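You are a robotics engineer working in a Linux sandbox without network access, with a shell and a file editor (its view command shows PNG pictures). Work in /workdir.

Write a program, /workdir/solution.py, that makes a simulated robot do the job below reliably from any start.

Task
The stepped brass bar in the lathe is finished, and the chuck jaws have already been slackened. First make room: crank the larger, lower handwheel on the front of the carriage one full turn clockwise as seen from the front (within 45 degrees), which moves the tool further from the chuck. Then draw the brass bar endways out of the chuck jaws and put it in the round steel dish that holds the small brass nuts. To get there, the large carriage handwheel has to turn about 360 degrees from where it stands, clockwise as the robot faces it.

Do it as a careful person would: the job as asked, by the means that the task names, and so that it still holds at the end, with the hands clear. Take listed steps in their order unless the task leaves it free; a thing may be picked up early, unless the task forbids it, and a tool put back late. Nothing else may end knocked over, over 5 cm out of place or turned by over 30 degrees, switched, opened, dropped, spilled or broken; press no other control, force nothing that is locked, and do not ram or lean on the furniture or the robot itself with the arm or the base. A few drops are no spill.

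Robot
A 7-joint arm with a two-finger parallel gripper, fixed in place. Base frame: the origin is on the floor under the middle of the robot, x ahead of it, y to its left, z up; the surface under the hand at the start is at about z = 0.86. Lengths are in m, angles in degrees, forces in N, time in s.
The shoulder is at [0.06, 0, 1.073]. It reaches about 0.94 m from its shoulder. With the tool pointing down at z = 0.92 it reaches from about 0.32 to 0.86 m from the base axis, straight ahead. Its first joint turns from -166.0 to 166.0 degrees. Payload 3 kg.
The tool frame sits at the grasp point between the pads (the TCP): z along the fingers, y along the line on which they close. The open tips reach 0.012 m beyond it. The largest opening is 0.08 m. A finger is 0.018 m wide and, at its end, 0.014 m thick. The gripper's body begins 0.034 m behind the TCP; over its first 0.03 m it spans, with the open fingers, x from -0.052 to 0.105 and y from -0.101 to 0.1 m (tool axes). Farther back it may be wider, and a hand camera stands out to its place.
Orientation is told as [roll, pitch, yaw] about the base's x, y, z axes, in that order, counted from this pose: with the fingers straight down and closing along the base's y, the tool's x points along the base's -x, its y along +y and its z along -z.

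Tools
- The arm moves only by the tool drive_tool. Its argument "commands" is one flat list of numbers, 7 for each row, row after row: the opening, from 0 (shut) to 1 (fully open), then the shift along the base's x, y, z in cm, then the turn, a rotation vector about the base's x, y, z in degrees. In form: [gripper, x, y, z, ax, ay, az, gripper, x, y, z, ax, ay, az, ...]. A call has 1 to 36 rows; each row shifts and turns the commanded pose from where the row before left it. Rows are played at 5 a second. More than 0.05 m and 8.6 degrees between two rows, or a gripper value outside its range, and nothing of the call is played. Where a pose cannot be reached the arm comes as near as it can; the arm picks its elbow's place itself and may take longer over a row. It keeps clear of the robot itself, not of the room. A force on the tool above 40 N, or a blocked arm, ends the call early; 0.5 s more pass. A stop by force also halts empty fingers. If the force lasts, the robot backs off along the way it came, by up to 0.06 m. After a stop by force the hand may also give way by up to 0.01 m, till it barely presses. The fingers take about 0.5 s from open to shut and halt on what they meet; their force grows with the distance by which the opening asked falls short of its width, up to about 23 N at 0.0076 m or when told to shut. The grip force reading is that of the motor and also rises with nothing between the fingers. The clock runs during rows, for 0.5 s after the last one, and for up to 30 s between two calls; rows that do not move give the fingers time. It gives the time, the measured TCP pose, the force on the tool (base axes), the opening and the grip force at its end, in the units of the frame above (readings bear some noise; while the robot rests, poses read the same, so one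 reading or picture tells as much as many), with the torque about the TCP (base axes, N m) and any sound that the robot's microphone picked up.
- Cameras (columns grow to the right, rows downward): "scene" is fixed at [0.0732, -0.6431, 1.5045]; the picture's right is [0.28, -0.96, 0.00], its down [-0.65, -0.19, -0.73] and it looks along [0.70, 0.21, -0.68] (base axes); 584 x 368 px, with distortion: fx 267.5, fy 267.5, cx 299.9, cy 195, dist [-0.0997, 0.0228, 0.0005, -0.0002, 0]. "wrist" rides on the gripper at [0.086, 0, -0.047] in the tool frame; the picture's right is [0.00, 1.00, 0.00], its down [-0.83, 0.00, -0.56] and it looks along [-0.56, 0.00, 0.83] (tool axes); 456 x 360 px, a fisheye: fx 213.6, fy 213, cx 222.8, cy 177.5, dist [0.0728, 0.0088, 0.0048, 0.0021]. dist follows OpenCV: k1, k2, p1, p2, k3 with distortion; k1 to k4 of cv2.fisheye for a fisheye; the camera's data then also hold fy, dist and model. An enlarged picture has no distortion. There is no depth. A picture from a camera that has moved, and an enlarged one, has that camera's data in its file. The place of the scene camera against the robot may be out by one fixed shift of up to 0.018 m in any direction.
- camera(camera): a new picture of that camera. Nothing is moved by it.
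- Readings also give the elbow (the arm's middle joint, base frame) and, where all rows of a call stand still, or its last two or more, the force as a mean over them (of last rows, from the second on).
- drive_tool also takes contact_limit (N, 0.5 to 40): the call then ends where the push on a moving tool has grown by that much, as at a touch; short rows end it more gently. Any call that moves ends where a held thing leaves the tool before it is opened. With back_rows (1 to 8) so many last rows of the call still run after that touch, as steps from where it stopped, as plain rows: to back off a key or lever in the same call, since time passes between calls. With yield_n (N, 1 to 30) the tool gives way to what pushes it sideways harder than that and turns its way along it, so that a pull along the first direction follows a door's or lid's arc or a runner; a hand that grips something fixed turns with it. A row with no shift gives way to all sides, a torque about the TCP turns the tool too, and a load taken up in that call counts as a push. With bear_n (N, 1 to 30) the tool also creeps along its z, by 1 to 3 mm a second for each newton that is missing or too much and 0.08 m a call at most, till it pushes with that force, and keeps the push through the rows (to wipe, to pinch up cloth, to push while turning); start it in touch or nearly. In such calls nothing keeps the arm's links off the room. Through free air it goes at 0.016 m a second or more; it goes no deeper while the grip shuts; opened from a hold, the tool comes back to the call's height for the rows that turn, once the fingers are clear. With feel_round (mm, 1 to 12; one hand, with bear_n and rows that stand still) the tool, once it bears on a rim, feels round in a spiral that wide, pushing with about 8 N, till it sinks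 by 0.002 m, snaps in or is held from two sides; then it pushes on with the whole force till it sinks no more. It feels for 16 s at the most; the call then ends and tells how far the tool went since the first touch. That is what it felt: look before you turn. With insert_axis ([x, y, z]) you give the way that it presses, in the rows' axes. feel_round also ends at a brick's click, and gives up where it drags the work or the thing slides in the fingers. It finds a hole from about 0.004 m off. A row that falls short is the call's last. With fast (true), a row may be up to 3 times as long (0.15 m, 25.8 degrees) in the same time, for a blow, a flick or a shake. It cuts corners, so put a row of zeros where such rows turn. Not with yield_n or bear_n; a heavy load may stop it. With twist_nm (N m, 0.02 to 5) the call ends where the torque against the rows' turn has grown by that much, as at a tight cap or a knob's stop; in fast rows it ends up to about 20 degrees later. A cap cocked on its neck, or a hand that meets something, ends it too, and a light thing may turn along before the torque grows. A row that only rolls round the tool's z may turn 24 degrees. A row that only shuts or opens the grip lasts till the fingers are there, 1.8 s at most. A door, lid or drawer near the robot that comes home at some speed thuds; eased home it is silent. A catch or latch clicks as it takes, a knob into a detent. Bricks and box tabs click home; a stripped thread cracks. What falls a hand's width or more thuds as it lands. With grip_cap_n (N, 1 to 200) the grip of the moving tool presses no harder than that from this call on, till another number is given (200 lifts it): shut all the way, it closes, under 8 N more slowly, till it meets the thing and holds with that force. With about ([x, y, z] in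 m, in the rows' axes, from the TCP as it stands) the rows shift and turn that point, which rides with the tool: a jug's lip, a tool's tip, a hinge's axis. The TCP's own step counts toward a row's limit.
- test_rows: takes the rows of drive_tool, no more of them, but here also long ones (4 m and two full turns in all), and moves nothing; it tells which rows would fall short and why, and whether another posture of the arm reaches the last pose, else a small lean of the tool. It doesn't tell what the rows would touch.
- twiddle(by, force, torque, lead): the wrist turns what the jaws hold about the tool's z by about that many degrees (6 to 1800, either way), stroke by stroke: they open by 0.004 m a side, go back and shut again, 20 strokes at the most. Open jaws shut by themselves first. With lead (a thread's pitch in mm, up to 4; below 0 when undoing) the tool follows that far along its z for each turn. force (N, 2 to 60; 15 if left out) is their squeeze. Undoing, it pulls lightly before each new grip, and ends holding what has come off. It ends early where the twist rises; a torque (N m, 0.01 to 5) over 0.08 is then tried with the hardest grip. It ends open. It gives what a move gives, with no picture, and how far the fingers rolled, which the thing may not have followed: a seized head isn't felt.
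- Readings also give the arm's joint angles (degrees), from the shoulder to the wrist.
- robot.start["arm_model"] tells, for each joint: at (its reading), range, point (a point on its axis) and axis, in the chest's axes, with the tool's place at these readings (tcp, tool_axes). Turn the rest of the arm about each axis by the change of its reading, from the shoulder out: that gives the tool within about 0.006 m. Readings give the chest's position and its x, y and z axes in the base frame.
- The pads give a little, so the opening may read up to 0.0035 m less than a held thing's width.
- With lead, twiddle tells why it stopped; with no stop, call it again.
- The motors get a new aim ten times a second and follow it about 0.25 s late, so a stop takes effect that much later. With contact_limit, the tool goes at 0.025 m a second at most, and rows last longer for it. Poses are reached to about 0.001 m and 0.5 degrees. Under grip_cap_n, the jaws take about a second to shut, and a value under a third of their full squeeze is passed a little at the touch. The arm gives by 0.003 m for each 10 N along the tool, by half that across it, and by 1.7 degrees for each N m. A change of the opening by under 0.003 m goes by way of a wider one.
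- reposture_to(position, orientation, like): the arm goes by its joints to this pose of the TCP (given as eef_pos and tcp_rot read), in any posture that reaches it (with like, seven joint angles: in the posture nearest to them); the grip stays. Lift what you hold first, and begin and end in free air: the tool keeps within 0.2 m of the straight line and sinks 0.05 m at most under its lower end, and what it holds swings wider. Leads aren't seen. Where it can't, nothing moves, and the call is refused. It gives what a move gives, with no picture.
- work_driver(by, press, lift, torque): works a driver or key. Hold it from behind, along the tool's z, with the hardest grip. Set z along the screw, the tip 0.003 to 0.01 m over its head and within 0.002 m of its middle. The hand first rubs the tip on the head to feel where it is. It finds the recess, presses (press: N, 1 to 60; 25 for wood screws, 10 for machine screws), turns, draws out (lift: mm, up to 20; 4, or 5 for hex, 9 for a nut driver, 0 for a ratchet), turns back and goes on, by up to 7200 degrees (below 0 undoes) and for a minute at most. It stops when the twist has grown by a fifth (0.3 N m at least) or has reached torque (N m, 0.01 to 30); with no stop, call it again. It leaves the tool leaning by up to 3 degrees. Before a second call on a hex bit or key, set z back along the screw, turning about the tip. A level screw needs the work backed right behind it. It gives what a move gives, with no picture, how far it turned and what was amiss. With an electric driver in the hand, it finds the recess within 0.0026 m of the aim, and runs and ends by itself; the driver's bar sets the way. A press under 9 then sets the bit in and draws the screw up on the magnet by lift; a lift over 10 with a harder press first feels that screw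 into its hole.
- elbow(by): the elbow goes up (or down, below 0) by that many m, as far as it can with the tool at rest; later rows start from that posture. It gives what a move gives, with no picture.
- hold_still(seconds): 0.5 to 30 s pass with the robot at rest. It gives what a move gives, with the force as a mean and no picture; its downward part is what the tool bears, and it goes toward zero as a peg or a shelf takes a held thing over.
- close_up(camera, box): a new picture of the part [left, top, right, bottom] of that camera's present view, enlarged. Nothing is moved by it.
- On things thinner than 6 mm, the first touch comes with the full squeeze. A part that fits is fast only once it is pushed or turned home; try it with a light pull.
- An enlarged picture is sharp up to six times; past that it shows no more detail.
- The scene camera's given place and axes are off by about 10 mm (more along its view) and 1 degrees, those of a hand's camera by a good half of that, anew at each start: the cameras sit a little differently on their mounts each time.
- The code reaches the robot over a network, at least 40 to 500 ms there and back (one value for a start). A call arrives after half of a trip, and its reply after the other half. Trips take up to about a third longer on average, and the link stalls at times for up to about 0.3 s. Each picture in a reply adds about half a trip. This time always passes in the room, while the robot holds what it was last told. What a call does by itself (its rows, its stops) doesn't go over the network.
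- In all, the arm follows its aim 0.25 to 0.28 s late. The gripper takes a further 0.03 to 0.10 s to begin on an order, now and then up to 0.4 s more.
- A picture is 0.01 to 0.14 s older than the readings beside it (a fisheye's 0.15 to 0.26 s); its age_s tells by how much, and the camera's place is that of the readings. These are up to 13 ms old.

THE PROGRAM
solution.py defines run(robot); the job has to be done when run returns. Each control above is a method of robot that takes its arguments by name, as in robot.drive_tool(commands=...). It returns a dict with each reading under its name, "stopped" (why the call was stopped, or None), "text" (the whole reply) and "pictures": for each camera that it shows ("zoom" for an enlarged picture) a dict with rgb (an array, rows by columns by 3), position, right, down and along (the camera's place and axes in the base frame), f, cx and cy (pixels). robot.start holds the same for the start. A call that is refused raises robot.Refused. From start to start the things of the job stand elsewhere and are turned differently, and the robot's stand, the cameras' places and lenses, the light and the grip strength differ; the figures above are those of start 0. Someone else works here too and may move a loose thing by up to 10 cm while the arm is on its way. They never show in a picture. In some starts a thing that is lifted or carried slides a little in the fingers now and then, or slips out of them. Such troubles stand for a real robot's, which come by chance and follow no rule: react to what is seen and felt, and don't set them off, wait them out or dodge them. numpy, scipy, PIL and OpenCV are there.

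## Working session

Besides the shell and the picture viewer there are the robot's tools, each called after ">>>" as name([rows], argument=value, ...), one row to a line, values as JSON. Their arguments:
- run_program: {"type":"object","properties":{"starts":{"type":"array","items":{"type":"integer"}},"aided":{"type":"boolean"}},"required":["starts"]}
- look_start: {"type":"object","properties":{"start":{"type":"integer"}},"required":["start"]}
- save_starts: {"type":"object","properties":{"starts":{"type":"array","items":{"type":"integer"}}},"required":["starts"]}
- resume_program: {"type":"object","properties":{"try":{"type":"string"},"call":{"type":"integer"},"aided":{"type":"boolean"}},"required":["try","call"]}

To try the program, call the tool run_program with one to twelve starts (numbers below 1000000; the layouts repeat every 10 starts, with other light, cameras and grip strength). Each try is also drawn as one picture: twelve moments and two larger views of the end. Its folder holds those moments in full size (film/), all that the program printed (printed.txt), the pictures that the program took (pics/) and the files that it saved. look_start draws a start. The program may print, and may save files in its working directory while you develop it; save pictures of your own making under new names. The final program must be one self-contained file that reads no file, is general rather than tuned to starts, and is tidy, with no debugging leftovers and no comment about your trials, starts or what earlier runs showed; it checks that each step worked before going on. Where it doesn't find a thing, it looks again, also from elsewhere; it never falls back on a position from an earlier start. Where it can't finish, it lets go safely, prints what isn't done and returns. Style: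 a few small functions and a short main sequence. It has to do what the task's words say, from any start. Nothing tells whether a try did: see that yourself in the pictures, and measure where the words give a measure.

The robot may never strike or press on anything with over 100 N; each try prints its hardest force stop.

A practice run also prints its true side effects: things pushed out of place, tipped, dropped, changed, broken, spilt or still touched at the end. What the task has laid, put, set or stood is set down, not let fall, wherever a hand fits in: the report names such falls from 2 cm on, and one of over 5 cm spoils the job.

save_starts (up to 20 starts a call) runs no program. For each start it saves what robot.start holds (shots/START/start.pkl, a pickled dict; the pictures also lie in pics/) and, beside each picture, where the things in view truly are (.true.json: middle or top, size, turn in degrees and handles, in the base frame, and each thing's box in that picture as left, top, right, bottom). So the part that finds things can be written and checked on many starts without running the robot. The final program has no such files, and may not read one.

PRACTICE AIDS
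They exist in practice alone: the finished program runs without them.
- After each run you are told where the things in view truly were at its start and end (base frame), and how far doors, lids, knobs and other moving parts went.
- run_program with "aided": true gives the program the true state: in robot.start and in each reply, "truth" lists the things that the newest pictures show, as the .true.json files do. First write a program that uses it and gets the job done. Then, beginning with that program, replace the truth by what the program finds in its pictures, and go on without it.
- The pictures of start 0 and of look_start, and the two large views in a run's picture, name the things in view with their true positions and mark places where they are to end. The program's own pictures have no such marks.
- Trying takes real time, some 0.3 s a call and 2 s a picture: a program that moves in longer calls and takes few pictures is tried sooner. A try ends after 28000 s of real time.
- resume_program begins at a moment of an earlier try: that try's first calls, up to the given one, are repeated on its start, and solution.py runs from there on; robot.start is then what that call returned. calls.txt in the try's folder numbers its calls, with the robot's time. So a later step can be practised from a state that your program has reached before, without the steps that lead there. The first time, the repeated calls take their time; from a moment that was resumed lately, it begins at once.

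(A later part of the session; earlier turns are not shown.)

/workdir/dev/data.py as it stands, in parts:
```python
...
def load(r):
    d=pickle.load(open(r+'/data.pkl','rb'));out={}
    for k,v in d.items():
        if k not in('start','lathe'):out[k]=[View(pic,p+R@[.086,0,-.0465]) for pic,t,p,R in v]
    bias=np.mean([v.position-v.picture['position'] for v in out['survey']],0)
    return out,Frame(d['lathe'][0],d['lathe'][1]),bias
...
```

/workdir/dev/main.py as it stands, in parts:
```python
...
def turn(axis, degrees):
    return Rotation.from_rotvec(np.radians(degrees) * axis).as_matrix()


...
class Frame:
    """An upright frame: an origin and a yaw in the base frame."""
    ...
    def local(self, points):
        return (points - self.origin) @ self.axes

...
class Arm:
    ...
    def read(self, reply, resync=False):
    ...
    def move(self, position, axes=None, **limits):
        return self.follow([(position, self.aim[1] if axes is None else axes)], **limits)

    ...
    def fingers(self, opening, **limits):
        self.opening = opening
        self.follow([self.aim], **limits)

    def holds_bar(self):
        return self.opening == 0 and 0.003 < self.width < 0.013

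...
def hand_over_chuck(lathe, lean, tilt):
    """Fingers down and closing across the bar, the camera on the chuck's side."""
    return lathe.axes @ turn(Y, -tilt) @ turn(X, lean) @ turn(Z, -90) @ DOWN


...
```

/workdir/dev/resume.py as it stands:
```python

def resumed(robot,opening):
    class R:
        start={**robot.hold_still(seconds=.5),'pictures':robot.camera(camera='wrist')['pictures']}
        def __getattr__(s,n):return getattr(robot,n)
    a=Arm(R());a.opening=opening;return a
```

>>> resume_program(try="042_start15152", call=96, aided=true)

```text
start 15152: the program ran to its end; ended at 204 s after 33 calls; force stops 0; side effects: brass blank is still touched; picture: runs/046_start15152/film.png
truly, at the start (base frame, m): large carriage handwheel middle [0.64, 0.231, 0.92], turned to 1890.0 degrees (shut 0.0, open 360.0); stepped brass bar middle [0.592, 0.483, 1.051], turned 45.0 degrees; steel parts dish middle [0.296, 0.218, 0.881], turned -35.0 degrees; tool post lever middle [0.673, 0.278, 1.101], turned to 0.0 degrees (shut 0.0, open 90.0); chuck jaw middle [0.574, 0.469, 1.045], slid to 0.0008 (shut -0.001, open 0.009); direction switch middle [0.394, 0.486, 0.985], turned to 45.0 degrees (shut -45.0, open 45.0); chuck jaw middle [0.594, 0.488, 1.075], slid to 0.0008 (shut -0.001, open 0.009); swarf-covered tool holder middle [0.67, 0.335, 1.073], turned -45.0 degrees; lathe chuck middle [0.564, 0.511, 1.052], turned to -0.0 degrees (shut 0.0, open 360.0); black rubber mat middle [0.47, 0.613, 1.127], turned -45.0 degrees; cross slide handwheel middle [0.626, 0.197, 0.998], turned to 0.0 degrees (shut 0.0, open 360.0); speed dial middle [0.34, 0.541, 0.987], turned to 40.0 degrees (shut -120.0, open 120.0); red stop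 button middle [0.392, 0.488, 0.932], slid to -0.0 (shut 0.0, open 0.005); top slide middle [0.703, 0.282, 1.038], slid to -0.0 (shut -0.008, open 0.03); spare union nut middle [0.316, 0.233, 0.878], turned -12.0 degrees; spare union nut middle [0.317, 0.203, 0.878], turned -35.0 degrees
truly, at the end (base frame, m): large carriage handwheel middle [0.654, 0.217, 0.92], turned to 2251.4 degrees (shut 0.0, open 360.0); stepped brass bar middle [0.612, 0.462, 1.05], turned 45.0 degrees; steel parts dish middle [0.296, 0.218, 0.881], turned -35.0 degrees; lathe chuck middle [0.564, 0.511, 1.052], turned to 0.1 degrees (shut 0.0, open 360.0); swarf-covered tool holder middle [0.684, 0.321, 1.073], turned -45.0 degrees; black rubber mat middle [0.47, 0.613, 1.127], turned -45.0 degrees; tool post lever middle [0.688, 0.264, 1.101], turned to 0.0 degrees (shut 0.0, open 90.0); top slide middle [0.718, 0.267, 1.038], slid to -0.0 (shut -0.008, open 0.03); direction switch middle [0.394, 0.486, 0.985], turned to 45.0 degrees (shut -45.0, open 45.0); cross slide middle [0.733, 0.272, 1.004], slid to 0.0 (shut -0.02, open 0.012); lathe carriage middle [0.76, 0.285, 0.967], slid to 0.1251 (shut -0.024, open 0.13); red stop button middle [0.392, 0.488, 0.932], slid to -0.0 (shut 0.0, open 0.005); cross slide handwheel middle [0.64, 0.183, 0.998], turned to 0.2 degrees (shut 0.0, open 360.0); tailstock quill middle [0.832, 0.243, 1.052], slid to 0.0 (shut 0.0, open 0.036); small top slide handwheel middle [0.796, 0.189, 1.033], turned to 0.0 degrees (shut 0.0, open 360.0); feed lever middle [0.718, 0.158, 0.93], turned to 0.1 degrees (shut 0.0, open 50.0)
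truly, parts that move: large carriage handwheel turns from 0 (shut) to 360 (open) degrees: 1890 at the start, 1890 to 2251.4 on the way, 2251.4 at the end; tool post lever turns from 0 (shut) to 90 (open) degrees: 0 at the start, 0 to 0 on the way, 0 at the end; chuck jaw slides from -1 (shut) to 9 (open) mm: 0.8 at the start, 0.8 to 0.8 on the way, 0.8 at the end; direction switch turns from -45 (shut) to 45 (open) degrees: 45 at the start, 45 to 45 on the way, 45 at the end; lathe chuck turns from 0 (shut) to 360 (open) degrees: -0 at the start, -0 to 0.1 on the way, 0.1 at the end; cross slide handwheel turns from 0 (shut) to 360 (open) degrees: 0 at the start, 0 to 0.2 on the way, 0.2 at the end; speed dial turns from -120 (shut) to 120 (open) degrees: 40 at the start, 40 to 40 on the way, 40 at the end; red stop button slides from 0 (shut) to 5 (open) mm: -0 at the start, -0 to -0 on the way, -0 at the end
0 old None new False [122.5, 187.9, 1056.7] w 0.0075 F [-2.6, -0.8, 4.2] ([124, 185, 1049], 96, 45.0)
     [122.7, 187.9, 1056.0] w 0.0071 F [-1.8, -1.5, 2.2] True
1 old True new True [121.8, 185.0, 1057.5] w 0.0072 F [0.6, 0.2, -0.1] ([125, 169, 1050], 92, 45.0)
2 old None new False [122.0, 185.8, 1056.7] w 0.0072 F [-0.5, -0.8, 1.2] ([124, 180, 1050], 92, 45.0)
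     [122.3, 182.8, 1056.3] w 0.0072 F [0.1, -0.1, 0.2] True
    back stopped [122.0, 171.9, 1056.3] w 0.0072 F [2.7, 0.4, 0.7] ([124, 170, 1050], 92, 45.0)
```

```bash
cd /workdir; cat > dev/e25.py <<'E'
def run(robot):
    arm=resumed(robot,.022)
    L=Frame(*LATHE);rng=np.random.default_rng(SEED)
    def bar():
        for c in ('wrist','scene'):
            b=[x for x in robot.camera(camera=c).get('truth',[]) if 'stepped' in x['name']]
            if b:return (np.round(1000*L.local(np.array(b[0]['centre']))).astype(int).tolist(),b[0]['tilt'],b[0]['yaw'])
    def state():return np.round(1000*L.local(arm.position),1).tolist(),'w',arm.width,'F',np.round(arm.force@L.axes).astype(int).tolist()
    for k in range(N):
        g=L(np.array([.1222,.185,1.0557])+rng.normal(0,1,3)*[.001,.0012,.0007])
        level=k%2
        arm.fingers(.022);arm.move(g,hand_over_chuck(L,10+D*level,16),contact_limit=5);arm.fingers(0,grip_cap_n=200)
        def give():
            d=np.clip(0.0004*arm.force@arm.axes[:,1],-.002,.002)*arm.axes[:,1];arm.move(arm.aim[0]+d);return d
        g=g+give()
        if level:
            g=g+UP*Z
            arm.move(g,hand_over_chuck(L,10,16))
        s=state()
        ok=[arm.move(g+L.axes@[0,-.009,0],contact_limit=4)]
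        for lim in (8,12,16):
            if not ok[-1]:ok.append(arm.move(g+L.axes@[0,-.009,0],contact_limit=lim))
        f=state()[-1]
        b=bar()
        print(k,'LEVEL' if level else 'plain',len(ok)-1+(not ok[-1]),*s,f,b)
        back=arm.aim[0]+L.axes@[0,np.clip(.1868-b[0][1]/1000,0,.189-L.local(arm.aim[0])[1]),0]
        if not any(arm.move(back,contact_limit=10) for _ in range(2)):
            print('    back stopped',*state(),bar())
            if bar()[0][1]<176:break
        if not arm.holds_bar():break
SEED=2;N=30;LATHE=([.654,.245,0],45);D=6;UP=.002
E
cat dev/main.py dev/resume.py dev/e25.py > solution.py; python3 - <<'E'
import json,glob
f=sorted(glob.glob('/workdir/shots/*/pics/*wrist.true.json')+glob.glob('/workdir/shots/*/*.true.json')+glob.glob('/workdir/shots/*/pics/*scene.true.json'))[0]
d=json.load(open(f));d=d if isinstance(d,list) else list(d.values())[0]
for x in d:
    if 'chuck' in x['name'] or 'stepped' in x['name']:print(x)
E
```

```text
Traceback (most recent call last):
  File "<stdin>", line 4, in <module>
TypeError: 'float' object is not iterable
```

>>> resume_program(try="042_start15152", call=96, aided=true)

```text
start 15152: the program crashed; ended at 174 s after 10 calls; force stops 0; side effects: brass blank is still touched; picture: runs/047_start15152/film.png
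truly, at the start (base frame, m): large carriage handwheel middle [0.64, 0.231, 0.92], turned to 1890.0 degrees (shut 0.0, open 360.0); stepped brass bar middle [0.592, 0.483, 1.051], turned 45.0 degrees; steel parts dish middle [0.296, 0.218, 0.881], turned -35.0 degrees; tool post lever middle [0.673, 0.278, 1.101], turned to 0.0 degrees (shut 0.0, open 90.0); chuck jaw middle [0.574, 0.469, 1.045], slid to 0.0008 (shut -0.001, open 0.009); direction switch middle [0.394, 0.486, 0.985], turned to 45.0 degrees (shut -45.0, open 45.0); chuck jaw middle [0.594, 0.488, 1.075], slid to 0.0008 (shut -0.001, open 0.009); swarf-covered tool holder middle [0.67, 0.335, 1.073], turned -45.0 degrees; lathe chuck middle [0.564, 0.511, 1.052], turned to -0.0 degrees (shut 0.0, open 360.0); black rubber mat middle [0.47, 0.613, 1.127], turned -45.0 degrees; cross slide handwheel middle [0.626, 0.197, 0.998], turned to 0.0 degrees (shut 0.0, open 360.0); speed dial middle [0.34, 0.541, 0.987], turned to 40.0 degrees (shut -120.0, open 120.0); red stop button middle [0.392, 0.488, 0.932], slid to -0.0 (shut 0.0, open 0.005); top slide middle [0.703, 0.282, 1.038], slid to -0.0 (shut -0.008, open 0.03); spare union nut middle [0.316, 0.233, 0.878], turned -12.0 degrees; spare union nut middle [0.317, 0.203, 0.878], turned -35.0 degrees
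truly, at the end (base frame, m): large carriage handwheel middle [0.654, 0.217, 0.92], turned to 2251.4 degrees (shut 0.0, open 360.0); steel parts dish middle [0.296, 0.218, 0.881], turned -35.0 degrees; lathe chuck middle [0.564, 0.511, 1.052], turned to -0.0 degrees (shut 0.0, open 360.0); swarf-covered tool holder middle [0.684, 0.321, 1.073], turned -45.0 degrees; tool post lever middle [0.688, 0.264, 1.101], turned to 0.0 degrees (shut 0.0, open 90.0); top slide middle [0.718, 0.267, 1.038], slid to -0.0 (shut -0.008, open 0.03); cross slide middle [0.733, 0.272, 1.004], slid to 0.0 (shut -0.02, open 0.012); direction switch middle [0.394, 0.486, 0.985], turned to 45.0 degrees (shut -45.0, open 45.0); lathe carriage middle [0.76, 0.285, 0.967], slid to 0.1251 (shut -0.024, open 0.13); red stop button middle [0.392, 0.488, 0.932], slid to -0.0 (shut 0.0, open 0.005); cross slide handwheel middle [0.64, 0.183, 0.998], turned to 0.2 degrees (shut 0.0, open 360.0); tailstock quill middle [0.832, 0.243, 1.052], slid to 0.0 (shut 0.0, open 0.036); small top slide handwheel middle [0.796, 0.189, 1.033], turned to 0.0 degrees (shut 0.0, open 360.0); feed lever middle [0.718, 0.158, 0.93], turned to 0.1 degrees (shut 0.0, open 50.0); black square steel bar middle [0.883, 0.647, 0.873], turned -45.0 degrees; flat oilstone middle [0.935, 0.581, 0.888], turned -43.0 degrees
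truly, parts that move: large carriage handwheel turns from 0 (shut) to 360 (open) degrees: 1890 at the start, 1890 to 2251.4 on the way, 2251.4 at the end; tool post lever turns from 0 (shut) to 90 (open) degrees: 0 at the start, 0 to 0 on the way, 0 at the end; chuck jaw slides from -1 (shut) to 9 (open) mm: 0.8 at the start, 0.8 to 0.8 on the way, 0.8 at the end; direction switch turns from -45 (shut) to 45 (open) degrees: 45 at the start, 45 to 45 on the way, 45 at the end; lathe chuck turns from 0 (shut) to 360 (open) degrees: -0 at the start, -0 to -0 on the way, -0 at the end; cross slide handwheel turns from 0 (shut) to 360 (open) degrees: 0 at the start, 0 to 0.2 on the way, 0.2 at the end; speed dial turns from -120 (shut) to 120 (open) degrees: 40 at the start, 40 to 40 on the way, 40 at the end; red stop button slides from 0 (shut) to 5 (open) mm: -0 at the start, -0 to -0 on the way, -0 at the end
0 plain 1 [122.6, 186.0, 1055.5] w 0.0073 F [-1, 0, 2] [-1, 1, -1] None
Traceback (most recent call last):
  File "solution.py", line 732, in run
    back=arm.aim[0]+L.axes@[0,np.clip(.1868-b[0][1]/1000,0,.189-L.local(arm.aim[0])[1]),0]
                                            ~^^^
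TypeError: 'NoneType' object is not subscriptable
```

```bash
cd /workdir; python3 - <<'E'
s=open('dev/e25.py').read()
s=s.replace("""        for c in ('wrist','scene'):
            b=[x for x in robot.camera(camera=c).get('truth',[]) if 'stepped' in x['name']]""","""        for c in (lambda:robot.close_up(camera='wrist',box=[180,190,270,280]),lambda:robot.camera(camera='wrist')):
            b=[x for x in c().get('truth',[]) if 'stepped' in x['name']]""")
s=s.replace("        b=bar()\n","        b=bar() or ([0,178,0],)\n").replace("if bar()[0][1]<176","if (bar() or b)[0][1]<176")
open('dev/e25.py','w').write(s)
E
cat dev/main.py dev/resume.py dev/e25.py > solution.py; python3 - <<'E'
import json,glob
f=sorted(glob.glob('/workdir/shots/*/pics/*scene.true.json'))[0]
d=json.load(open(f));print(list(d))
for v in d.values():
    if isinstance(v,list):
        for x in v:
            if isinstance(x,dict) and ('chuck' in x['name'] or 'stepped' in x['name']):print(x)
E
```

```text
['time_s', 'things']
{'name': 'stepped brass bar', 'centre': [0.627, 0.448, 1.051], 'size': [0.008, 0.009, 0.08], 'yaw': 45.0, 'tilt': 90, 'foot_top_z': [1.046, 1.055], 'box': [50, 118, 66, 123]}
```

>>> resume_program(try="042_start15152", call=96, aided=true)

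```text
start 15152: the program ran to its end; ended at 272 s after 92 calls; force stops 0; side effects: brass blank was dropped, not set down; stepped brass bar was let fall 15 cm into its place; picture: runs/048_start15152/film.png
truly, at the start (base frame, m): large carriage handwheel middle [0.64, 0.231, 0.92], turned to 1890.0 degrees (shut 0.0, open 360.0); stepped brass bar middle [0.592, 0.483, 1.051], turned 45.0 degrees; steel parts dish middle [0.296, 0.218, 0.881], turned -35.0 degrees; tool post lever middle [0.673, 0.278, 1.101], turned to 0.0 degrees (shut 0.0, open 90.0); chuck jaw middle [0.574, 0.469, 1.045], slid to 0.0008 (shut -0.001, open 0.009); direction switch middle [0.394, 0.486, 0.985], turned to 45.0 degrees (shut -45.0, open 45.0); chuck jaw middle [0.594, 0.488, 1.075], slid to 0.0008 (shut -0.001, open 0.009); swarf-covered tool holder middle [0.67, 0.335, 1.073], turned -45.0 degrees; lathe chuck middle [0.564, 0.511, 1.052], turned to -0.0 degrees (shut 0.0, open 360.0); black rubber mat middle [0.47, 0.613, 1.127], turned -45.0 degrees; cross slide handwheel middle [0.626, 0.197, 0.998], turned to 0.0 degrees (shut 0.0, open 360.0); speed dial middle [0.34, 0.541, 0.987], turned to 40.0 degrees (shut -120.0, open 120.0); red stop button middle [0.392, 0.488, 0.932], slid to -0.0 (shut 0.0, open 0.005); top slide middle [0.703, 0.282, 1.038], slid to -0.0 (shut -0.008, open 0.03); spare union nut middle [0.316, 0.233, 0.878], turned -12.0 degrees; spare union nut middle [0.317, 0.203, 0.878], turned -35.0 degrees
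truly, at the end (base frame, m): large carriage handwheel middle [0.654, 0.217, 0.92], turned to 2251.4 degrees (shut 0.0, open 360.0); steel parts dish middle [0.296, 0.218, 0.881], turned -35.0 degrees; lathe chuck middle [0.564, 0.511, 1.052], turned to 0.0 degrees (shut 0.0, open 360.0); swarf-covered tool holder middle [0.684, 0.321, 1.073], turned -45.0 degrees; black rubber mat middle [0.47, 0.613, 1.127], turned -45.0 degrees; tool post lever middle [0.688, 0.264, 1.101], turned to 0.0 degrees (shut 0.0, open 90.0); top slide middle [0.718, 0.267, 1.038], slid to -0.0 (shut -0.008, open 0.03); direction switch middle [0.394, 0.486, 0.985], turned to 45.0 degrees (shut -45.0, open 45.0); cross slide middle [0.733, 0.272, 1.004], slid to 0.0 (shut -0.02, open 0.012); lathe carriage middle [0.76, 0.285, 0.967], slid to 0.1251 (shut -0.024, open 0.13); red stop button middle [0.392, 0.488, 0.932], slid to -0.0 (shut 0.0, open 0.005); cross slide handwheel middle [0.64, 0.183, 0.998], turned to 0.2 degrees (shut 0.0, open 360.0); tailstock quill middle [0.832, 0.243, 1.052], slid to 0.0 (shut 0.0, open 0.036); small top slide handwheel middle [0.796, 0.189, 1.033], turned to 0.0 degrees (shut 0.0, open 360.0); feed lever middle [0.718, 0.158, 0.93], turned to 0.1 degrees (shut 0.0, open 50.0); black square steel bar middle [0.883, 0.647, 0.873], turned -45.0 degrees
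truly, parts that move: large carriage handwheel turns from 0 (shut) to 360 (open) degrees: 1890 at the start, 1890 to 2251.4 on the way, 2251.4 at the end; tool post lever turns from 0 (shut) to 90 (open) degrees: 0 at the start, 0 to 0 on the way, 0 at the end; chuck jaw slides from -1 (shut) to 9 (open) mm: 0.8 at the start, 0.8 to 1 on the way, 1 at the end; direction switch turns from -45 (shut) to 45 (open) degrees: 45 at the start, 45 to 45 on the way, 45 at the end; lathe chuck turns from 0 (shut) to 360 (open) degrees: -0 at the start, -0 to 0.2 on the way, 0 at the end; cross slide handwheel turns from 0 (shut) to 360 (open) degrees: 0 at the start, 0 to 0.2 on the way, 0.2 at the end; speed dial turns from -120 (shut) to 120 (open) degrees: 40 at the start, 40 to 40 on the way, 40 at the end; red stop button slides from 0 (shut) to 5 (open) mm: -0 at the start, -0 to -0 on the way, -0 at the end
0 plain 3 [122.6, 186.0, 1055.9] w 0.0074 F [0, 0, 2] [-4, 16, 5] ([0, 178, 0],)
1 LEVEL 0 [121.8, 186.0, 1057.8] w 0.0071 F [0, 1, 1] [-1, -1, 1] ([0, 178, 0],)
2 plain 2 [122.3, 185.0, 1055.0] w 0.0073 F [1, 0, 1] [3, -1, 0] ([0, 178, 0],)
3 LEVEL 0 [122.7, 186.0, 1057.5] w 0.0076 F [-1, 0, 0] [0, 0, 0] ([0, 178, 0],)
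4 plain 0 [122.0, 184.9, 1057.3] w 0.0072 F [1, 1, 2] [2, 1, 0] ([0, 178, 0],)
5 LEVEL 1 [121.8, 186.6, 1057.6] w 0.0073 F [0, -1, 0] [-1, 1, 0] ([0, 178, 0],)
6 plain 2 [122.5, 184.0, 1055.8] w 0.0072 F [3, -1, 0] [7, 2, 2] ([0, 178, 0],)
    back stopped [121.3, 177.2, 1056.3] w 0.0073 F [4, 0, 2] None
7 LEVEL 1 [121.6, 185.8, 1058.2] w 0.0073 F [-3, -3, 1] [0, 0, 0] ([0, 178, 0],)
8 plain 0 [122.5, 185.3, 1058.0] w 0.0002 F [0, 0, -1] [0, -2, 0] ([0, 178, 0],)
```

```bash
cd /workdir
cat > dev/e26.py <<'E'
def run(robot):
    arm=resumed(robot,.022)
    L=Frame(*LATHE);rng=np.random.default_rng(SEED)
    A=lambda lean:hand_over_chuck(L,lean,16)
    def bar():
        arm.fingers(.022);arm.move(arm.aim[0]-.05*arm.axes[:,2]-.01*L.axes[:,1])
        b=[x for x in robot.camera(camera='wrist').get('truth',[]) if 'stepped' in x['name']]
        return (np.round(1000*L.local(np.array(b[0]['centre']))).astype(int).tolist(),b[0]['tilt'],b[0]['yaw'])
    def give():
        d=np.clip(0.0004*arm.force@arm.axes[:,1],-.002,.002)*arm.axes[:,1];arm.move(arm.aim[0]+d);return d
    def push(p):
        for j in range(4):
            if arm.move(p,contact_limit=8):return True
            arm.move(arm.aim[0]+L.axes@[0,-.002,.001*(-1)**j])
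    Yl=L.axes[:,1];out={}
    for k in range(N):
        b=bar();off=.2128-b[0][1]/1000
        if off>.034:print('too far',b);break
        g=L([.1224,.185-off,1.0557-.003*(b[1]>92)])
        arm.move(g-.05*A(10)[:,2],A(10));arm.move(g,contact_limit=5);arm.fingers(0,grip_cap_n=200);give()
        arm.move(np.r_[arm.aim[0][:2],1.0557]);arm.move(arm.aim[0],A(10))
        if not push(arm.aim[0]+off*Yl):print('reset failed',b)
        g=L(np.array([.1222,.185,1.0557])+rng.normal(0,1,3)*[.001,.0012,.0007])
        arm.fingers(.022);arm.move(g);arm.fingers(0);d=give()
        first=arm.move(g+d-.025*Yl,contact_limit=6)
        if not first:arm.move(g+d-.025*Yl,contact_limit=15)
        name,D,UP=VARIANTS[k%len(VARIANTS)]
        arm.fingers(.022);arm.move(g,A(10+D),contact_limit=5);arm.fingers(0)
        g=g+give()
        if D or UP:
            g=g+UP*Z;arm.move(g,A(10))
        F=np.round(arm.force@L.axes).astype(int).tolist()
        n=0
        for lim in (4,8,12):
            if arm.move(g-.009*Yl,contact_limit=lim):break
            n+=1
        fy=round(arm.force@Yl)
        out.setdefault(name,[]).append(f'{n}'+(f'({fy})' if fy>3 else '')+('' if first else '*'))
        push(g)
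        if not arm.holds_bar():break
    for k,v in out.items():print(k,*v)
SEED=3;N=36;LATHE=([.654,.245,0],45);VARIANTS=[('plain',0,0),('level',6,.002),('lift',0,.002)]
E
cat dev/main.py dev/resume.py dev/e26.py > solution.py
```

```text
(no output)
```

>>> resume_program(try="042_start15152", call=96, aided=true)

```text
start 15152: the program ran to its end; ended at 274 s after 79 calls; force stops 0; side effects: brass blank was dropped, not set down; stepped brass bar was let fall 18 cm into its place; picture: runs/049_start15152/film.png
truly, at the start (base frame, m): large carriage handwheel middle [0.64, 0.231, 0.92], turned to 1890.0 degrees (shut 0.0, open 360.0); stepped brass bar middle [0.592, 0.483, 1.051], turned 45.0 degrees; steel parts dish middle [0.296, 0.218, 0.881], turned -35.0 degrees; tool post lever middle [0.673, 0.278, 1.101], turned to 0.0 degrees (shut 0.0, open 90.0); chuck jaw middle [0.574, 0.469, 1.045], slid to 0.0008 (shut -0.001, open 0.009); direction switch middle [0.394, 0.486, 0.985], turned to 45.0 degrees (shut -45.0, open 45.0); chuck jaw middle [0.594, 0.488, 1.075], slid to 0.0008 (shut -0.001, open 0.009); swarf-covered tool holder middle [0.67, 0.335, 1.073], turned -45.0 degrees; lathe chuck middle [0.564, 0.511, 1.052], turned to -0.0 degrees (shut 0.0, open 360.0); black rubber mat middle [0.47, 0.613, 1.127], turned -45.0 degrees; cross slide handwheel middle [0.626, 0.197, 0.998], turned to 0.0 degrees (shut 0.0, open 360.0); speed dial middle [0.34, 0.541, 0.987], turned to 40.0 degrees (shut -120.0, open 120.0); red stop button middle [0.392, 0.488, 0.932], slid to -0.0 (shut 0.0, open 0.005); top slide middle [0.703, 0.282, 1.038], slid to -0.0 (shut -0.008, open 0.03); spare union nut middle [0.316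, 0.233, 0.878], turned -12.0 degrees; spare union nut middle [0.317, 0.203, 0.878], turned -35.0 degrees
truly, at the end (base frame, m): large carriage handwheel middle [0.654, 0.217, 0.92], turned to 2251.4 degrees (shut 0.0, open 360.0); steel parts dish middle [0.296, 0.218, 0.881], turned -35.0 degrees; lathe chuck middle [0.564, 0.511, 1.052], turned to 0.0 degrees (shut 0.0, open 360.0); swarf-covered tool holder middle [0.684, 0.321, 1.073], turned -45.0 degrees; tool post lever middle [0.688, 0.264, 1.101], turned to 0.0 degrees (shut 0.0, open 90.0); black rubber mat middle [0.47, 0.613, 1.127], turned -45.0 degrees; top slide middle [0.718, 0.267, 1.038], slid to -0.0 (shut -0.008, open 0.03); direction switch middle [0.394, 0.486, 0.985], turned to 45.0 degrees (shut -45.0, open 45.0); cross slide middle [0.733, 0.272, 1.004], slid to 0.0 (shut -0.02, open 0.012); lathe carriage middle [0.76, 0.285, 0.967], slid to 0.1251 (shut -0.024, open 0.13); red stop button middle [0.392, 0.488, 0.932], slid to -0.0 (shut 0.0, open 0.005); cross slide handwheel middle [0.64, 0.183, 0.998], turned to 0.2 degrees (shut 0.0, open 360.0); tailstock quill middle [0.832, 0.243, 1.052], slid to 0.0 (shut 0.0, open 0.036); small top slide handwheel middle [0.796, 0.189, 1.033], turned to 0.0 degrees (shut 0.0, open 360.0); feed lever middle [0.718, 0.158, 0.93], turned to 0.1 degrees (shut 0.0, open 50.0); black square steel bar middle [0.883, 0.647, 0.873], turned -45.0 degrees
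truly, parts that move: large carriage handwheel turns from 0 (shut) to 360 (open) degrees: 1890 at the start, 1890 to 2251.4 on the way, 2251.4 at the end; tool post lever turns from 0 (shut) to 90 (open) degrees: 0 at the start, 0 to 0 on the way, 0 at the end; chuck jaw slides from -1 (shut) to 9 (open) mm: 0.8 at the start, 0.8 to 0.8 on the way, 0.8 at the end; direction switch turns from -45 (shut) to 45 (open) degrees: 45 at the start, 45 to 45 on the way, 45 at the end; lathe chuck turns from 0 (shut) to 360 (open) degrees: -0 at the start, -0 to 0.1 on the way, 0 at the end; cross slide handwheel turns from 0 (shut) to 360 (open) degrees: 0 at the start, 0 to 0.2 on the way, 0.2 at the end; speed dial turns from -120 (shut) to 120 (open) degrees: 40 at the start, 40 to 40 on the way, 40 at the end; red stop button slides from 0 (shut) to 5 (open) mm: -0 at the start, -0 to -0 on the way, -0 at the end
reset failed ([124, 186, 1048], 98, 49.0)
plain 1
level 0
lift 0
```

```bash
cd /workdir; cat > dev/e26.py <<'E'
def run(robot):
    arm=resumed(robot,.022)
    L=Frame(*LATHE);rng=np.random.default_rng(SEED)
    A=lambda lean:hand_over_chuck(L,lean,16)
    def bar():
        arm.fingers(.022);arm.move(L([.1222,.175,1.0557])-.05*A(10)[:,2],A(10))
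        b=[x for x in robot.camera(camera='wrist').get('truth',[]) if 'stepped' in x['name']]
        return (np.round(1000*L.local(np.array(b[0]['centre']))).astype(int).tolist(),b[0]['tilt'],b[0]['yaw'])
    def give():
        d=np.clip(0.0004*arm.force@arm.axes[:,1],-.002,.002)*arm.axes[:,1];arm.move(arm.aim[0]+d);return d
    def push(p):
        for j in range(3):
            if arm.move(p,contact_limit=8):return True
    Yl=L.axes[:,1];out={};k=0
    for _ in range(N):
        b=bar();off=.1872-b[0][1]/1000
        if off>.014:print('too far',b);break
        if abs(off)>.003:
            g=L([.1224,.182-max(off,0),1.0545]);D=b[1]-90
            arm.move(g,A(10+D),contact_limit=5);arm.fingers(0,grip_cap_n=200);g=g+give()+.0025*Z
            arm.move(g,A(10));print('reset',b,push(g+(off+np.sign(off)*.001)*Yl));continue
        g=L(np.array([.1222,.185,1.0557])+rng.normal(0,1,3)*[.001,.0012,.0007])
        name,D,UP,E=VARIANTS[k%len(VARIANTS)];k+=1
        arm.move(g-.004*Yl,A(10+D),contact_limit=5);arm.move(g,contact_limit=5);arm.fingers(0,grip_cap_n=200)
        g=g+give()
        if D or UP or E:
            g=g+UP*Z;arm.move(g,A(10+E))
        F=np.round(arm.force@L.axes).astype(int).tolist()
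        n=0
        for lim in (4,8,12):
            if arm.move(g-.009*Yl,contact_limit=lim):break
            n+=1
        fy=round(arm.force@Yl)
        out.setdefault(name,[]).append(f'{n}'+(f'({fy})' if fy>3 else '')+f'/{b[1]-90}')
        if not (D or E):
            g=g+.002*Z;arm.move(arm.aim[0]+.002*Z,A(6))
        push(g)
        if not arm.holds_bar():break
    for k,v in out.items():print(k,*v)
SEED=3;N=50;LATHE=([.654,.245,0],45);VARIANTS=[('plain',0,0,0),('level',6,.002,0),('lift',0,.002,0)]
E
cat dev/main.py dev/resume.py dev/e26.py > solution.py
```

```text
(no output)
```

>>> resume_program(try="042_start15152", call=96, aided=true)

```text
start 15152: the program ran to its end; ended at 567 s after 281 calls; force stops 0; side effects: brass blank was dropped, not set down; stepped brass bar was let fall 16 cm into its place; picture: runs/050_start15152/film.png
truly, at the start (base frame, m): large carriage handwheel middle [0.64, 0.231, 0.92], turned to 1890.0 degrees (shut 0.0, open 360.0); stepped brass bar middle [0.592, 0.483, 1.051], turned 45.0 degrees; steel parts dish middle [0.296, 0.218, 0.881], turned -35.0 degrees; tool post lever middle [0.673, 0.278, 1.101], turned to 0.0 degrees (shut 0.0, open 90.0); chuck jaw middle [0.574, 0.469, 1.045], slid to 0.0008 (shut -0.001, open 0.009); direction switch middle [0.394, 0.486, 0.985], turned to 45.0 degrees (shut -45.0, open 45.0); chuck jaw middle [0.594, 0.488, 1.075], slid to 0.0008 (shut -0.001, open 0.009); swarf-covered tool holder middle [0.67, 0.335, 1.073], turned -45.0 degrees; lathe chuck middle [0.564, 0.511, 1.052], turned to -0.0 degrees (shut 0.0, open 360.0); black rubber mat middle [0.47, 0.613, 1.127], turned -45.0 degrees; cross slide handwheel middle [0.626, 0.197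, 0.998], turned to 0.0 degrees (shut 0.0, open 360.0); speed dial middle [0.34, 0.541, 0.987], turned to 40.0 degrees (shut -120.0, open 120.0); red stop button middle [0.392, 0.488, 0.932], slid to -0.0 (shut 0.0, open 0.005); top slide middle [0.703, 0.282, 1.038], slid to -0.0 (shut -0.008, open 0.03); spare union nut middle [0.316, 0.233, 0.878], turned -12.0 degrees; spare union nut middle [0.317, 0.203, 0.878], turned -35.0 degrees
truly, at the end (base frame, m): large carriage handwheel middle [0.654, 0.217, 0.92], turned to 2251.4 degrees (shut 0.0, open 360.0); stepped brass bar middle [0.626, 0.452, 0.866], turned 47.0 degrees; steel parts dish middle [0.296, 0.218, 0.881], turned -35.0 degrees; chuck jaw middle [0.594, 0.488, 1.075], slid to 0.0012 (shut -0.001, open 0.009); chuck jaw middle [0.574, 0.468, 1.045], slid to 0.0012 (shut -0.001, open 0.009); lathe chuck middle [0.564, 0.511, 1.052], turned to 0.0 degrees (shut 0.0, open 360.0); swarf-covered tool holder middle [0.684, 0.321, 1.073], turned -45.0 degrees; tool post lever middle [0.688, 0.264, 1.101], turned to 0.0 degrees (shut 0.0, open 90.0); top slide middle [0.718, 0.267, 1.038], slid to -0.0 (shut -0.008, open 0.03); black rubber mat middle [0.47, 0.613, 1.127], turned -45.0 degrees; cross slide middle [0.733, 0.272, 1.004], slid to 0.0 (shut -0.02, open 0.012); lathe carriage middle [0.76, 0.285, 0.967], slid to 0.1251 (shut -0.024, open 0.13); direction switch middle [0.394, 0.486, 0.985], turned to 45.0 degrees (shut -45.0, open 45.0); cross slide handwheel middle [0.64, 0.183, 0.998], turned to 0.2 degrees (shut 0.0, open 360.0); red stop button middle [0.392, 0.488, 0.932], slid to -0.0 (shut 0.0, open 0.005); tailstock quill middle [0.832, 0.243, 1.052], slid to 0.0 (shut 0.0, open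 0.036)
truly, parts that move: large carriage handwheel turns from 0 (shut) to 360 (open) degrees: 1890 at the start, 1890 to 2251.4 on the way, 2251.4 at the end; tool post lever turns from 0 (shut) to 90 (open) degrees: 0 at the start, 0 to 0 on the way, 0 at the end; chuck jaw slides from -1 (shut) to 9 (open) mm: 0.8 at the start, 0.8 to 1.2 on the way, 1.2 at the end; direction switch turns from -45 (shut) to 45 (open) degrees: 45 at the start, 45 to 45 on the way, 45 at the end; lathe chuck turns from 0 (shut) to 360 (open) degrees: -0 at the start, -0 to 0.2 on the way, 0 at the end; cross slide handwheel turns from 0 (shut) to 360 (open) degrees: 0 at the start, 0 to 0.2 on the way, 0.2 at the end; speed dial turns from -120 (shut) to 120 (open) degrees: 40 at the start, 40 to 40 on the way, 40 at the end; red stop button slides from 0 (shut) to 5 (open) mm: -0 at the start, -0 to -0 on the way, -0 at the end
reset ([125, 177, 1046], 100, 49.0) True
reset ([125, 176, 1045], 102, -137.0) True
reset ([124, 184, 1048], 98, -135.0) True
reset ([124, 184, 1048], 98, -132.0) True
reset ([124, 180, 1047], 99, -134.0) None
reset ([123, 184, 1047], 98, -125.0) True
reset ([123, 184, 1047], 98, -120.0) None
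reset ([123, 181, 1048], 93, -132.0) True
reset ([124, 182, 1047], 100, -62.0) True
too far ([127, 166, 866], 90, 47.0)
plain 1/7 1/8 2(10)/8 1/8 2(4)/9 1/9
level 1/7 1/8 0/8 1/9 3/9 0/9
lift 0/7 2(6)/8 0/8 0/9 1(4)/9
```

```bash
cd /workdir
cat > dev/e27.py <<'E'
def run(robot):
    arm=resumed(robot,.022)
    L=Frame(*LATHE);rng=np.random.default_rng(SEED)
    A=lambda lean:hand_over_chuck(L,lean,16)
    def bar():
        arm.fingers(.022);arm.move(L([.1222,.175,1.0557])-.05*A(10)[:,2],A(10))
        b=[x for x in robot.camera(camera='wrist').get('truth',[]) if 'stepped' in x['name']]
        return (np.round(1000*L.local(np.array(b[0]['centre']))).astype(int).tolist(),b[0]['tilt'],b[0]['yaw']) if b else None
    def grip(g):
        arm.fingers(.022);arm.move(g,contact_limit=5);arm.fingers(0,grip_cap_n=200)
        d=np.clip(0.0004*arm.force@arm.axes[:,1],-.002,.002)*arm.axes[:,1];arm.move(arm.aim[0]+d);return g+d
    def pull(p):
        n=0
        for lim in (4,8,12):
            if arm.move(p,contact_limit=lim):break
            n+=1
        fy=round(arm.force@Yl)
        return f'{n}'+(f'({fy})' if abs(fy)>3 else '')
    Yl=L.axes[:,1]
    for k in range(N):
        g0=L(np.array([.1222,.185,1.0557])+rng.normal(0,1,3)*[.001,.0008,.0007])
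        g=grip(g0);r=[pull(g-P*Yl),arm.width]
        g=grip(g0);r+=[pull(g-.011*Yl),arm.width,pull(g)]
        b=bar();off=.2128-b[0][1]/1000 if b else P
        if off>.03:print('too far',b);break
        g=grip(g0-off*Yl);r+=[b,pull(g+off*Yl)]
        print(*r)
SEED=3;N=24;LATHE=([.654,.245,0],45);P=.012
E
cat dev/main.py dev/resume.py dev/e27.py > solution.py
```

```text
(no output)
```

>>> resume_program(try="042_start15152", call=91, aided=true)

```text
start 15152: the program ran to its end; ended at 609 s after 321 calls; force stops 0; side effects: brass blank was dropped, not set down; stepped brass bar was let fall 17 cm into its place; picture: runs/051_start15152/film.png
truly, at the start (base frame, m): large carriage handwheel middle [0.64, 0.231, 0.92], turned to 1890.0 degrees (shut 0.0, open 360.0); stepped brass bar middle [0.592, 0.483, 1.051], turned 45.0 degrees; steel parts dish middle [0.296, 0.218, 0.881], turned -35.0 degrees; tool post lever middle [0.673, 0.278, 1.101], turned to 0.0 degrees (shut 0.0, open 90.0); chuck jaw middle [0.574, 0.469, 1.045], slid to 0.0008 (shut -0.001, open 0.009); direction switch middle [0.394, 0.486, 0.985], turned to 45.0 degrees (shut -45.0, open 45.0); chuck jaw middle [0.594, 0.488, 1.075], slid to 0.0008 (shut -0.001, open 0.009); swarf-covered tool holder middle [0.67, 0.335, 1.073], turned -45.0 degrees; lathe chuck middle [0.564, 0.511, 1.052], turned to -0.0 degrees (shut 0.0, open 360.0); black rubber mat middle [0.47, 0.613, 1.127], turned -45.0 degrees; cross slide handwheel middle [0.626, 0.197, 0.998], turned to 0.0 degrees (shut 0.0, open 360.0); speed dial middle [0.34, 0.541, 0.987], turned to 40.0 degrees (shut -120.0, open 120.0); red stop button middle [0.392, 0.488, 0.932], slid to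 -0.0 (shut 0.0, open 0.005); top slide middle [0.703, 0.282, 1.038], slid to -0.0 (shut -0.008, open 0.03); spare union nut middle [0.316, 0.233, 0.878], turned -12.0 degrees; spare union nut middle [0.317, 0.203, 0.878], turned -35.0 degrees
truly, at the end (base frame, m): large carriage handwheel middle [0.654, 0.217, 0.92], turned to 2251.4 degrees (shut 0.0, open 360.0); steel parts dish middle [0.296, 0.218, 0.881], turned -35.0 degrees; chuck jaw middle [0.594, 0.488, 1.075], slid to 0.0011 (shut -0.001, open 0.009); chuck jaw middle [0.574, 0.468, 1.045], slid to 0.0011 (shut -0.001, open 0.009); lathe chuck middle [0.564, 0.511, 1.052], turned to 0.1 degrees (shut 0.0, open 360.0); swarf-covered tool holder middle [0.684, 0.321, 1.073], turned -45.0 degrees; tool post lever middle [0.688, 0.264, 1.101], turned to 0.0 degrees (shut 0.0, open 90.0); top slide middle [0.718, 0.267, 1.038], slid to -0.0 (shut -0.008, open 0.03); black rubber mat middle [0.47, 0.613, 1.127], turned -45.0 degrees; cross slide middle [0.733, 0.272, 1.004], slid to 0.0 (shut -0.02, open 0.012); direction switch middle [0.394, 0.486, 0.985], turned to 45.0 degrees (shut -45.0, open 45.0); lathe carriage middle [0.76, 0.285, 0.967], slid to 0.1251 (shut -0.024, open 0.13); cross slide handwheel middle [0.64, 0.183, 0.998], turned to 0.2 degrees (shut 0.0, open 360.0); red stop button middle [0.392, 0.488, 0.932], slid to -0.0 (shut 0.0, open 0.005); tailstock quill middle [0.832, 0.243, 1.052], slid to 0.0 (shut 0.0, open 0.036); small top slide handwheel middle [0.796, 0.189, 1.033], turned to 0.0 degrees (shut 0.0, open 360.0)
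truly, parts that move: large carriage handwheel turns from 0 (shut) to 360 (open) degrees: 1890 at the start, 1889.2 to 2251.4 on the way, 2251.4 at the end; tool post lever turns from 0 (shut) to 90 (open) degrees: 0 at the start, 0 to 0 on the way, 0 at the end; chuck jaw slides from -1 (shut) to 9 (open) mm: 0.8 at the start, 0.8 to 1.1 on the way, 1.1 at the end; direction switch turns from -45 (shut) to 45 (open) degrees: 45 at the start, 45 to 45 on the way, 45 at the end; lathe chuck turns from 0 (shut) to 360 (open) degrees: -0 at the start, -0.2 to 0.2 on the way, 0.1 at the end; cross slide handwheel turns from 0 (shut) to 360 (open) degrees: 0 at the start, 0 to 0.2 on the way, 0.2 at the end; speed dial turns from -120 (shut) to 120 (open) degrees: 40 at the start, 40 to 40 on the way, 40 at the end; red stop button slides from 0 (shut) to 5 (open) mm: -0 at the start, -0 to -0 on the way, -0 at the end
0 0.0066 2 0.0081 0 ([124, 199, 1052], 92, -125.0) 3
0 0.0065 0 0.0076 0 ([124, 203, 1050], 90, 45.0) 1
0 0.0072 1 0.0076 1 ([124, 203, 1051], 91, 40.0) 1(-4)
0 0.0072 1 0.0074 0 ([124, 202, 1050], 90, -135.0) 0
0 0.0071 1 0.0075 0 ([124, 203, 1050], 90, -135.0) 1
0 0.0072 0 0.0077 0 ([124, 204, 1050], 90, -135.0) 0
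0 0.0074 0 0.0078 0 ([124, 202, 1050], 91, -135.0) 0
0 0.0072 0 0.0075 0 ([124, 202, 1050], 90, -135.0) 0
0 0.0076 1 0.0075 1 ([124, 200, 1050], 97, -126.0) 2(-9)
2(10) 0.0079 3 0.0079 0 ([124, 204, 1050], 92, -135.0) 1
1 0.0074 1 0.0076 0 ([124, 199, 1050], 93, -132.0) 1
0 0.0074 0 0.0075 1 ([124, 197, 1050], 92, -133.0) 0
1 0.0075 2 0.0075 1(-4) ([124, 202, 1050], 91, -135.0) 3
1 0.0077 1 0.0076 1 ([124, 187, 1047], 100, -129.0) 3
too far ([112, 180, 866], 90, -6.0)
```

```bash
cd /workdir
fs=""; for d in runs/038_* runs/040_*; do f=$(ls $d/pics/*zoom.png | tail -2 | head -1); fs="$fs $f"; echo -n "${d##*start} "; done; python3 - $fs <<'E'
import sys
from PIL import Image,ImageDraw
fs=sys.argv[1:];W=8
im=Image.new('RGB',(W*170,3*300))
for i,f in enumerate(fs):
    a=Image.open(f).convert('RGB').crop((155,156,325,456));ImageDraw.Draw(a).text((2,2),f.split('start')[1].split('/')[0],fill='yellow');im.paste(a,(i%W*170,i//W*300))
im.save('/tmp/m.png')
E
```

```text
60 61 62 63 64 65 66 67 68 69 15152 190562 3033 333338 47174 528995 61206 70120 72459 8341 880014 9787 
```

View /tmp/m.png

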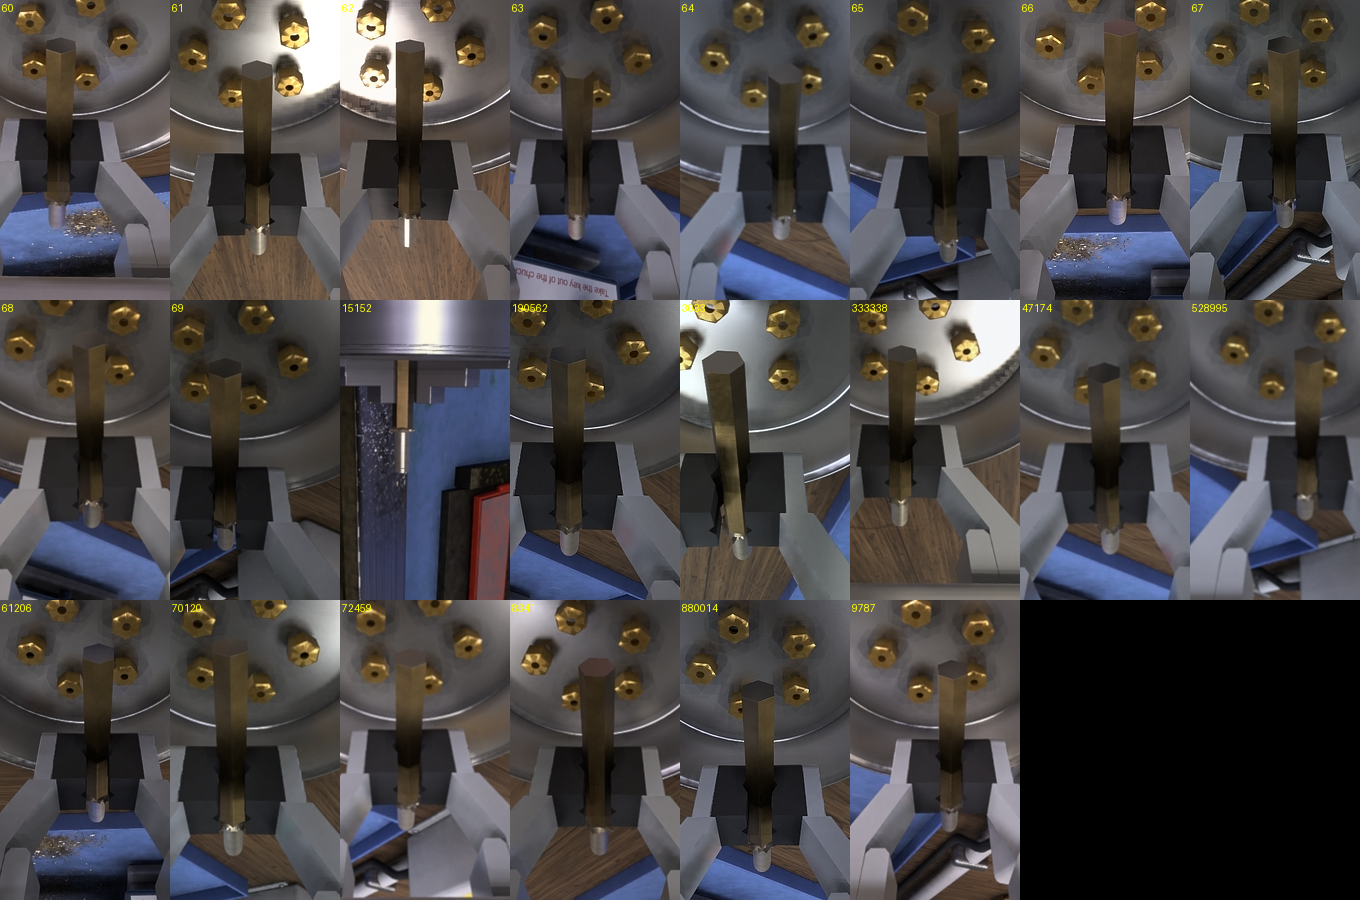

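```bash
cd /workdir
cat > dev/e28.py <<'E'
def run(robot):
    arm=resumed(robot,.022)
    L=Frame(*LATHE);rng=np.random.default_rng(SEED)
    A=lambda lean=10,tilt=16:hand_over_chuck(L,lean,tilt)
    Yl=L.axes[:,1];out={};k=0
    def bar():
        arm.fingers(.022);arm.move(L([.1222,.175,1.0557])-.05*A()[:,2],A())
        b=[x for x in robot.camera(camera='wrist').get('truth',[]) if 'stepped' in x['name']]
        return (np.round(1000*L.local(np.array(b[0]['centre']))).astype(int).tolist(),b[0]['tilt'],b[0]['yaw']) if b else None
    def give():
        d=np.clip(0.0004*arm.force@arm.axes[:,1],-.002,.002)*arm.axes[:,1];arm.move(arm.aim[0]+d);return d
    def twist(deg):
        p,R=arm.aim;c=p+.005*R[:,2];T=L.axes@turn(Y,-deg)@L.axes.T
        arm.move(c+T@(p-c),T@R)
    def slide(y,**kw):
        p=arm.aim[0];ok=arm.move(p+(y-L.local(p)[1])*Yl,contact_limit=8,**kw)
        return ok and abs(arm.force@Yl)<4
    def chain(y,**kw):
        log=''
        for tw in (0,0,15,-25,25,-25):
            if tw:twist(tw)
            if slide(y,**kw):return log+'.'
            log+='t' if tw else 'x'
        return log+'FAIL'
    for _ in range(N):
        b=bar()
        if b is None or b[0][1]<174:print('too far',b);break
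        off=.1885-b[0][1]/1000
        if abs(off)>.0035:
            g=L([.1224,.174-max(off,0),1.053])
            arm.move(g,A(),contact_limit=5);arm.fingers(0,grip_cap_n=200);give()
            arm.move(arm.aim[0]+.003*Z,A(6));print('reset',b,chain(L.local(g)[1]+off+np.sign(off)*.001));continue
        g=L(np.array([.1215,.185,1.0557])+rng.normal(0,1,3)*[.001,.0012,.0007])
        name,kw=VARIANTS[k%len(VARIANTS)];k+=1
        arm.move(g-.004*Yl,A(),contact_limit=5);arm.move(g,contact_limit=5);arm.fingers(0,grip_cap_n=200)
        give();y=L.local(g)[1]
        if name=='relax':
            arm.read(robot.drive_tool(commands=[0.]*7*5,yield_n=1),resync=True)
        res=chain(y-.010,**kw)
        out.setdefault(name,[]).append(res+f'{arm.width*1e4:.0f}')
        chain(y+.001)
        if not arm.holds_bar():break
    for k,v in out.items():print(k,*v)
SEED=4;N=60;LATHE=([.654,.245,0],45);VARIANTS=[('plain',{}),('yield',{'yield_n':2}),('plain',{}),('relax',{})]
E
cat dev/main.py dev/resume.py dev/e28.py > solution.py
```

```text
(no output)
```

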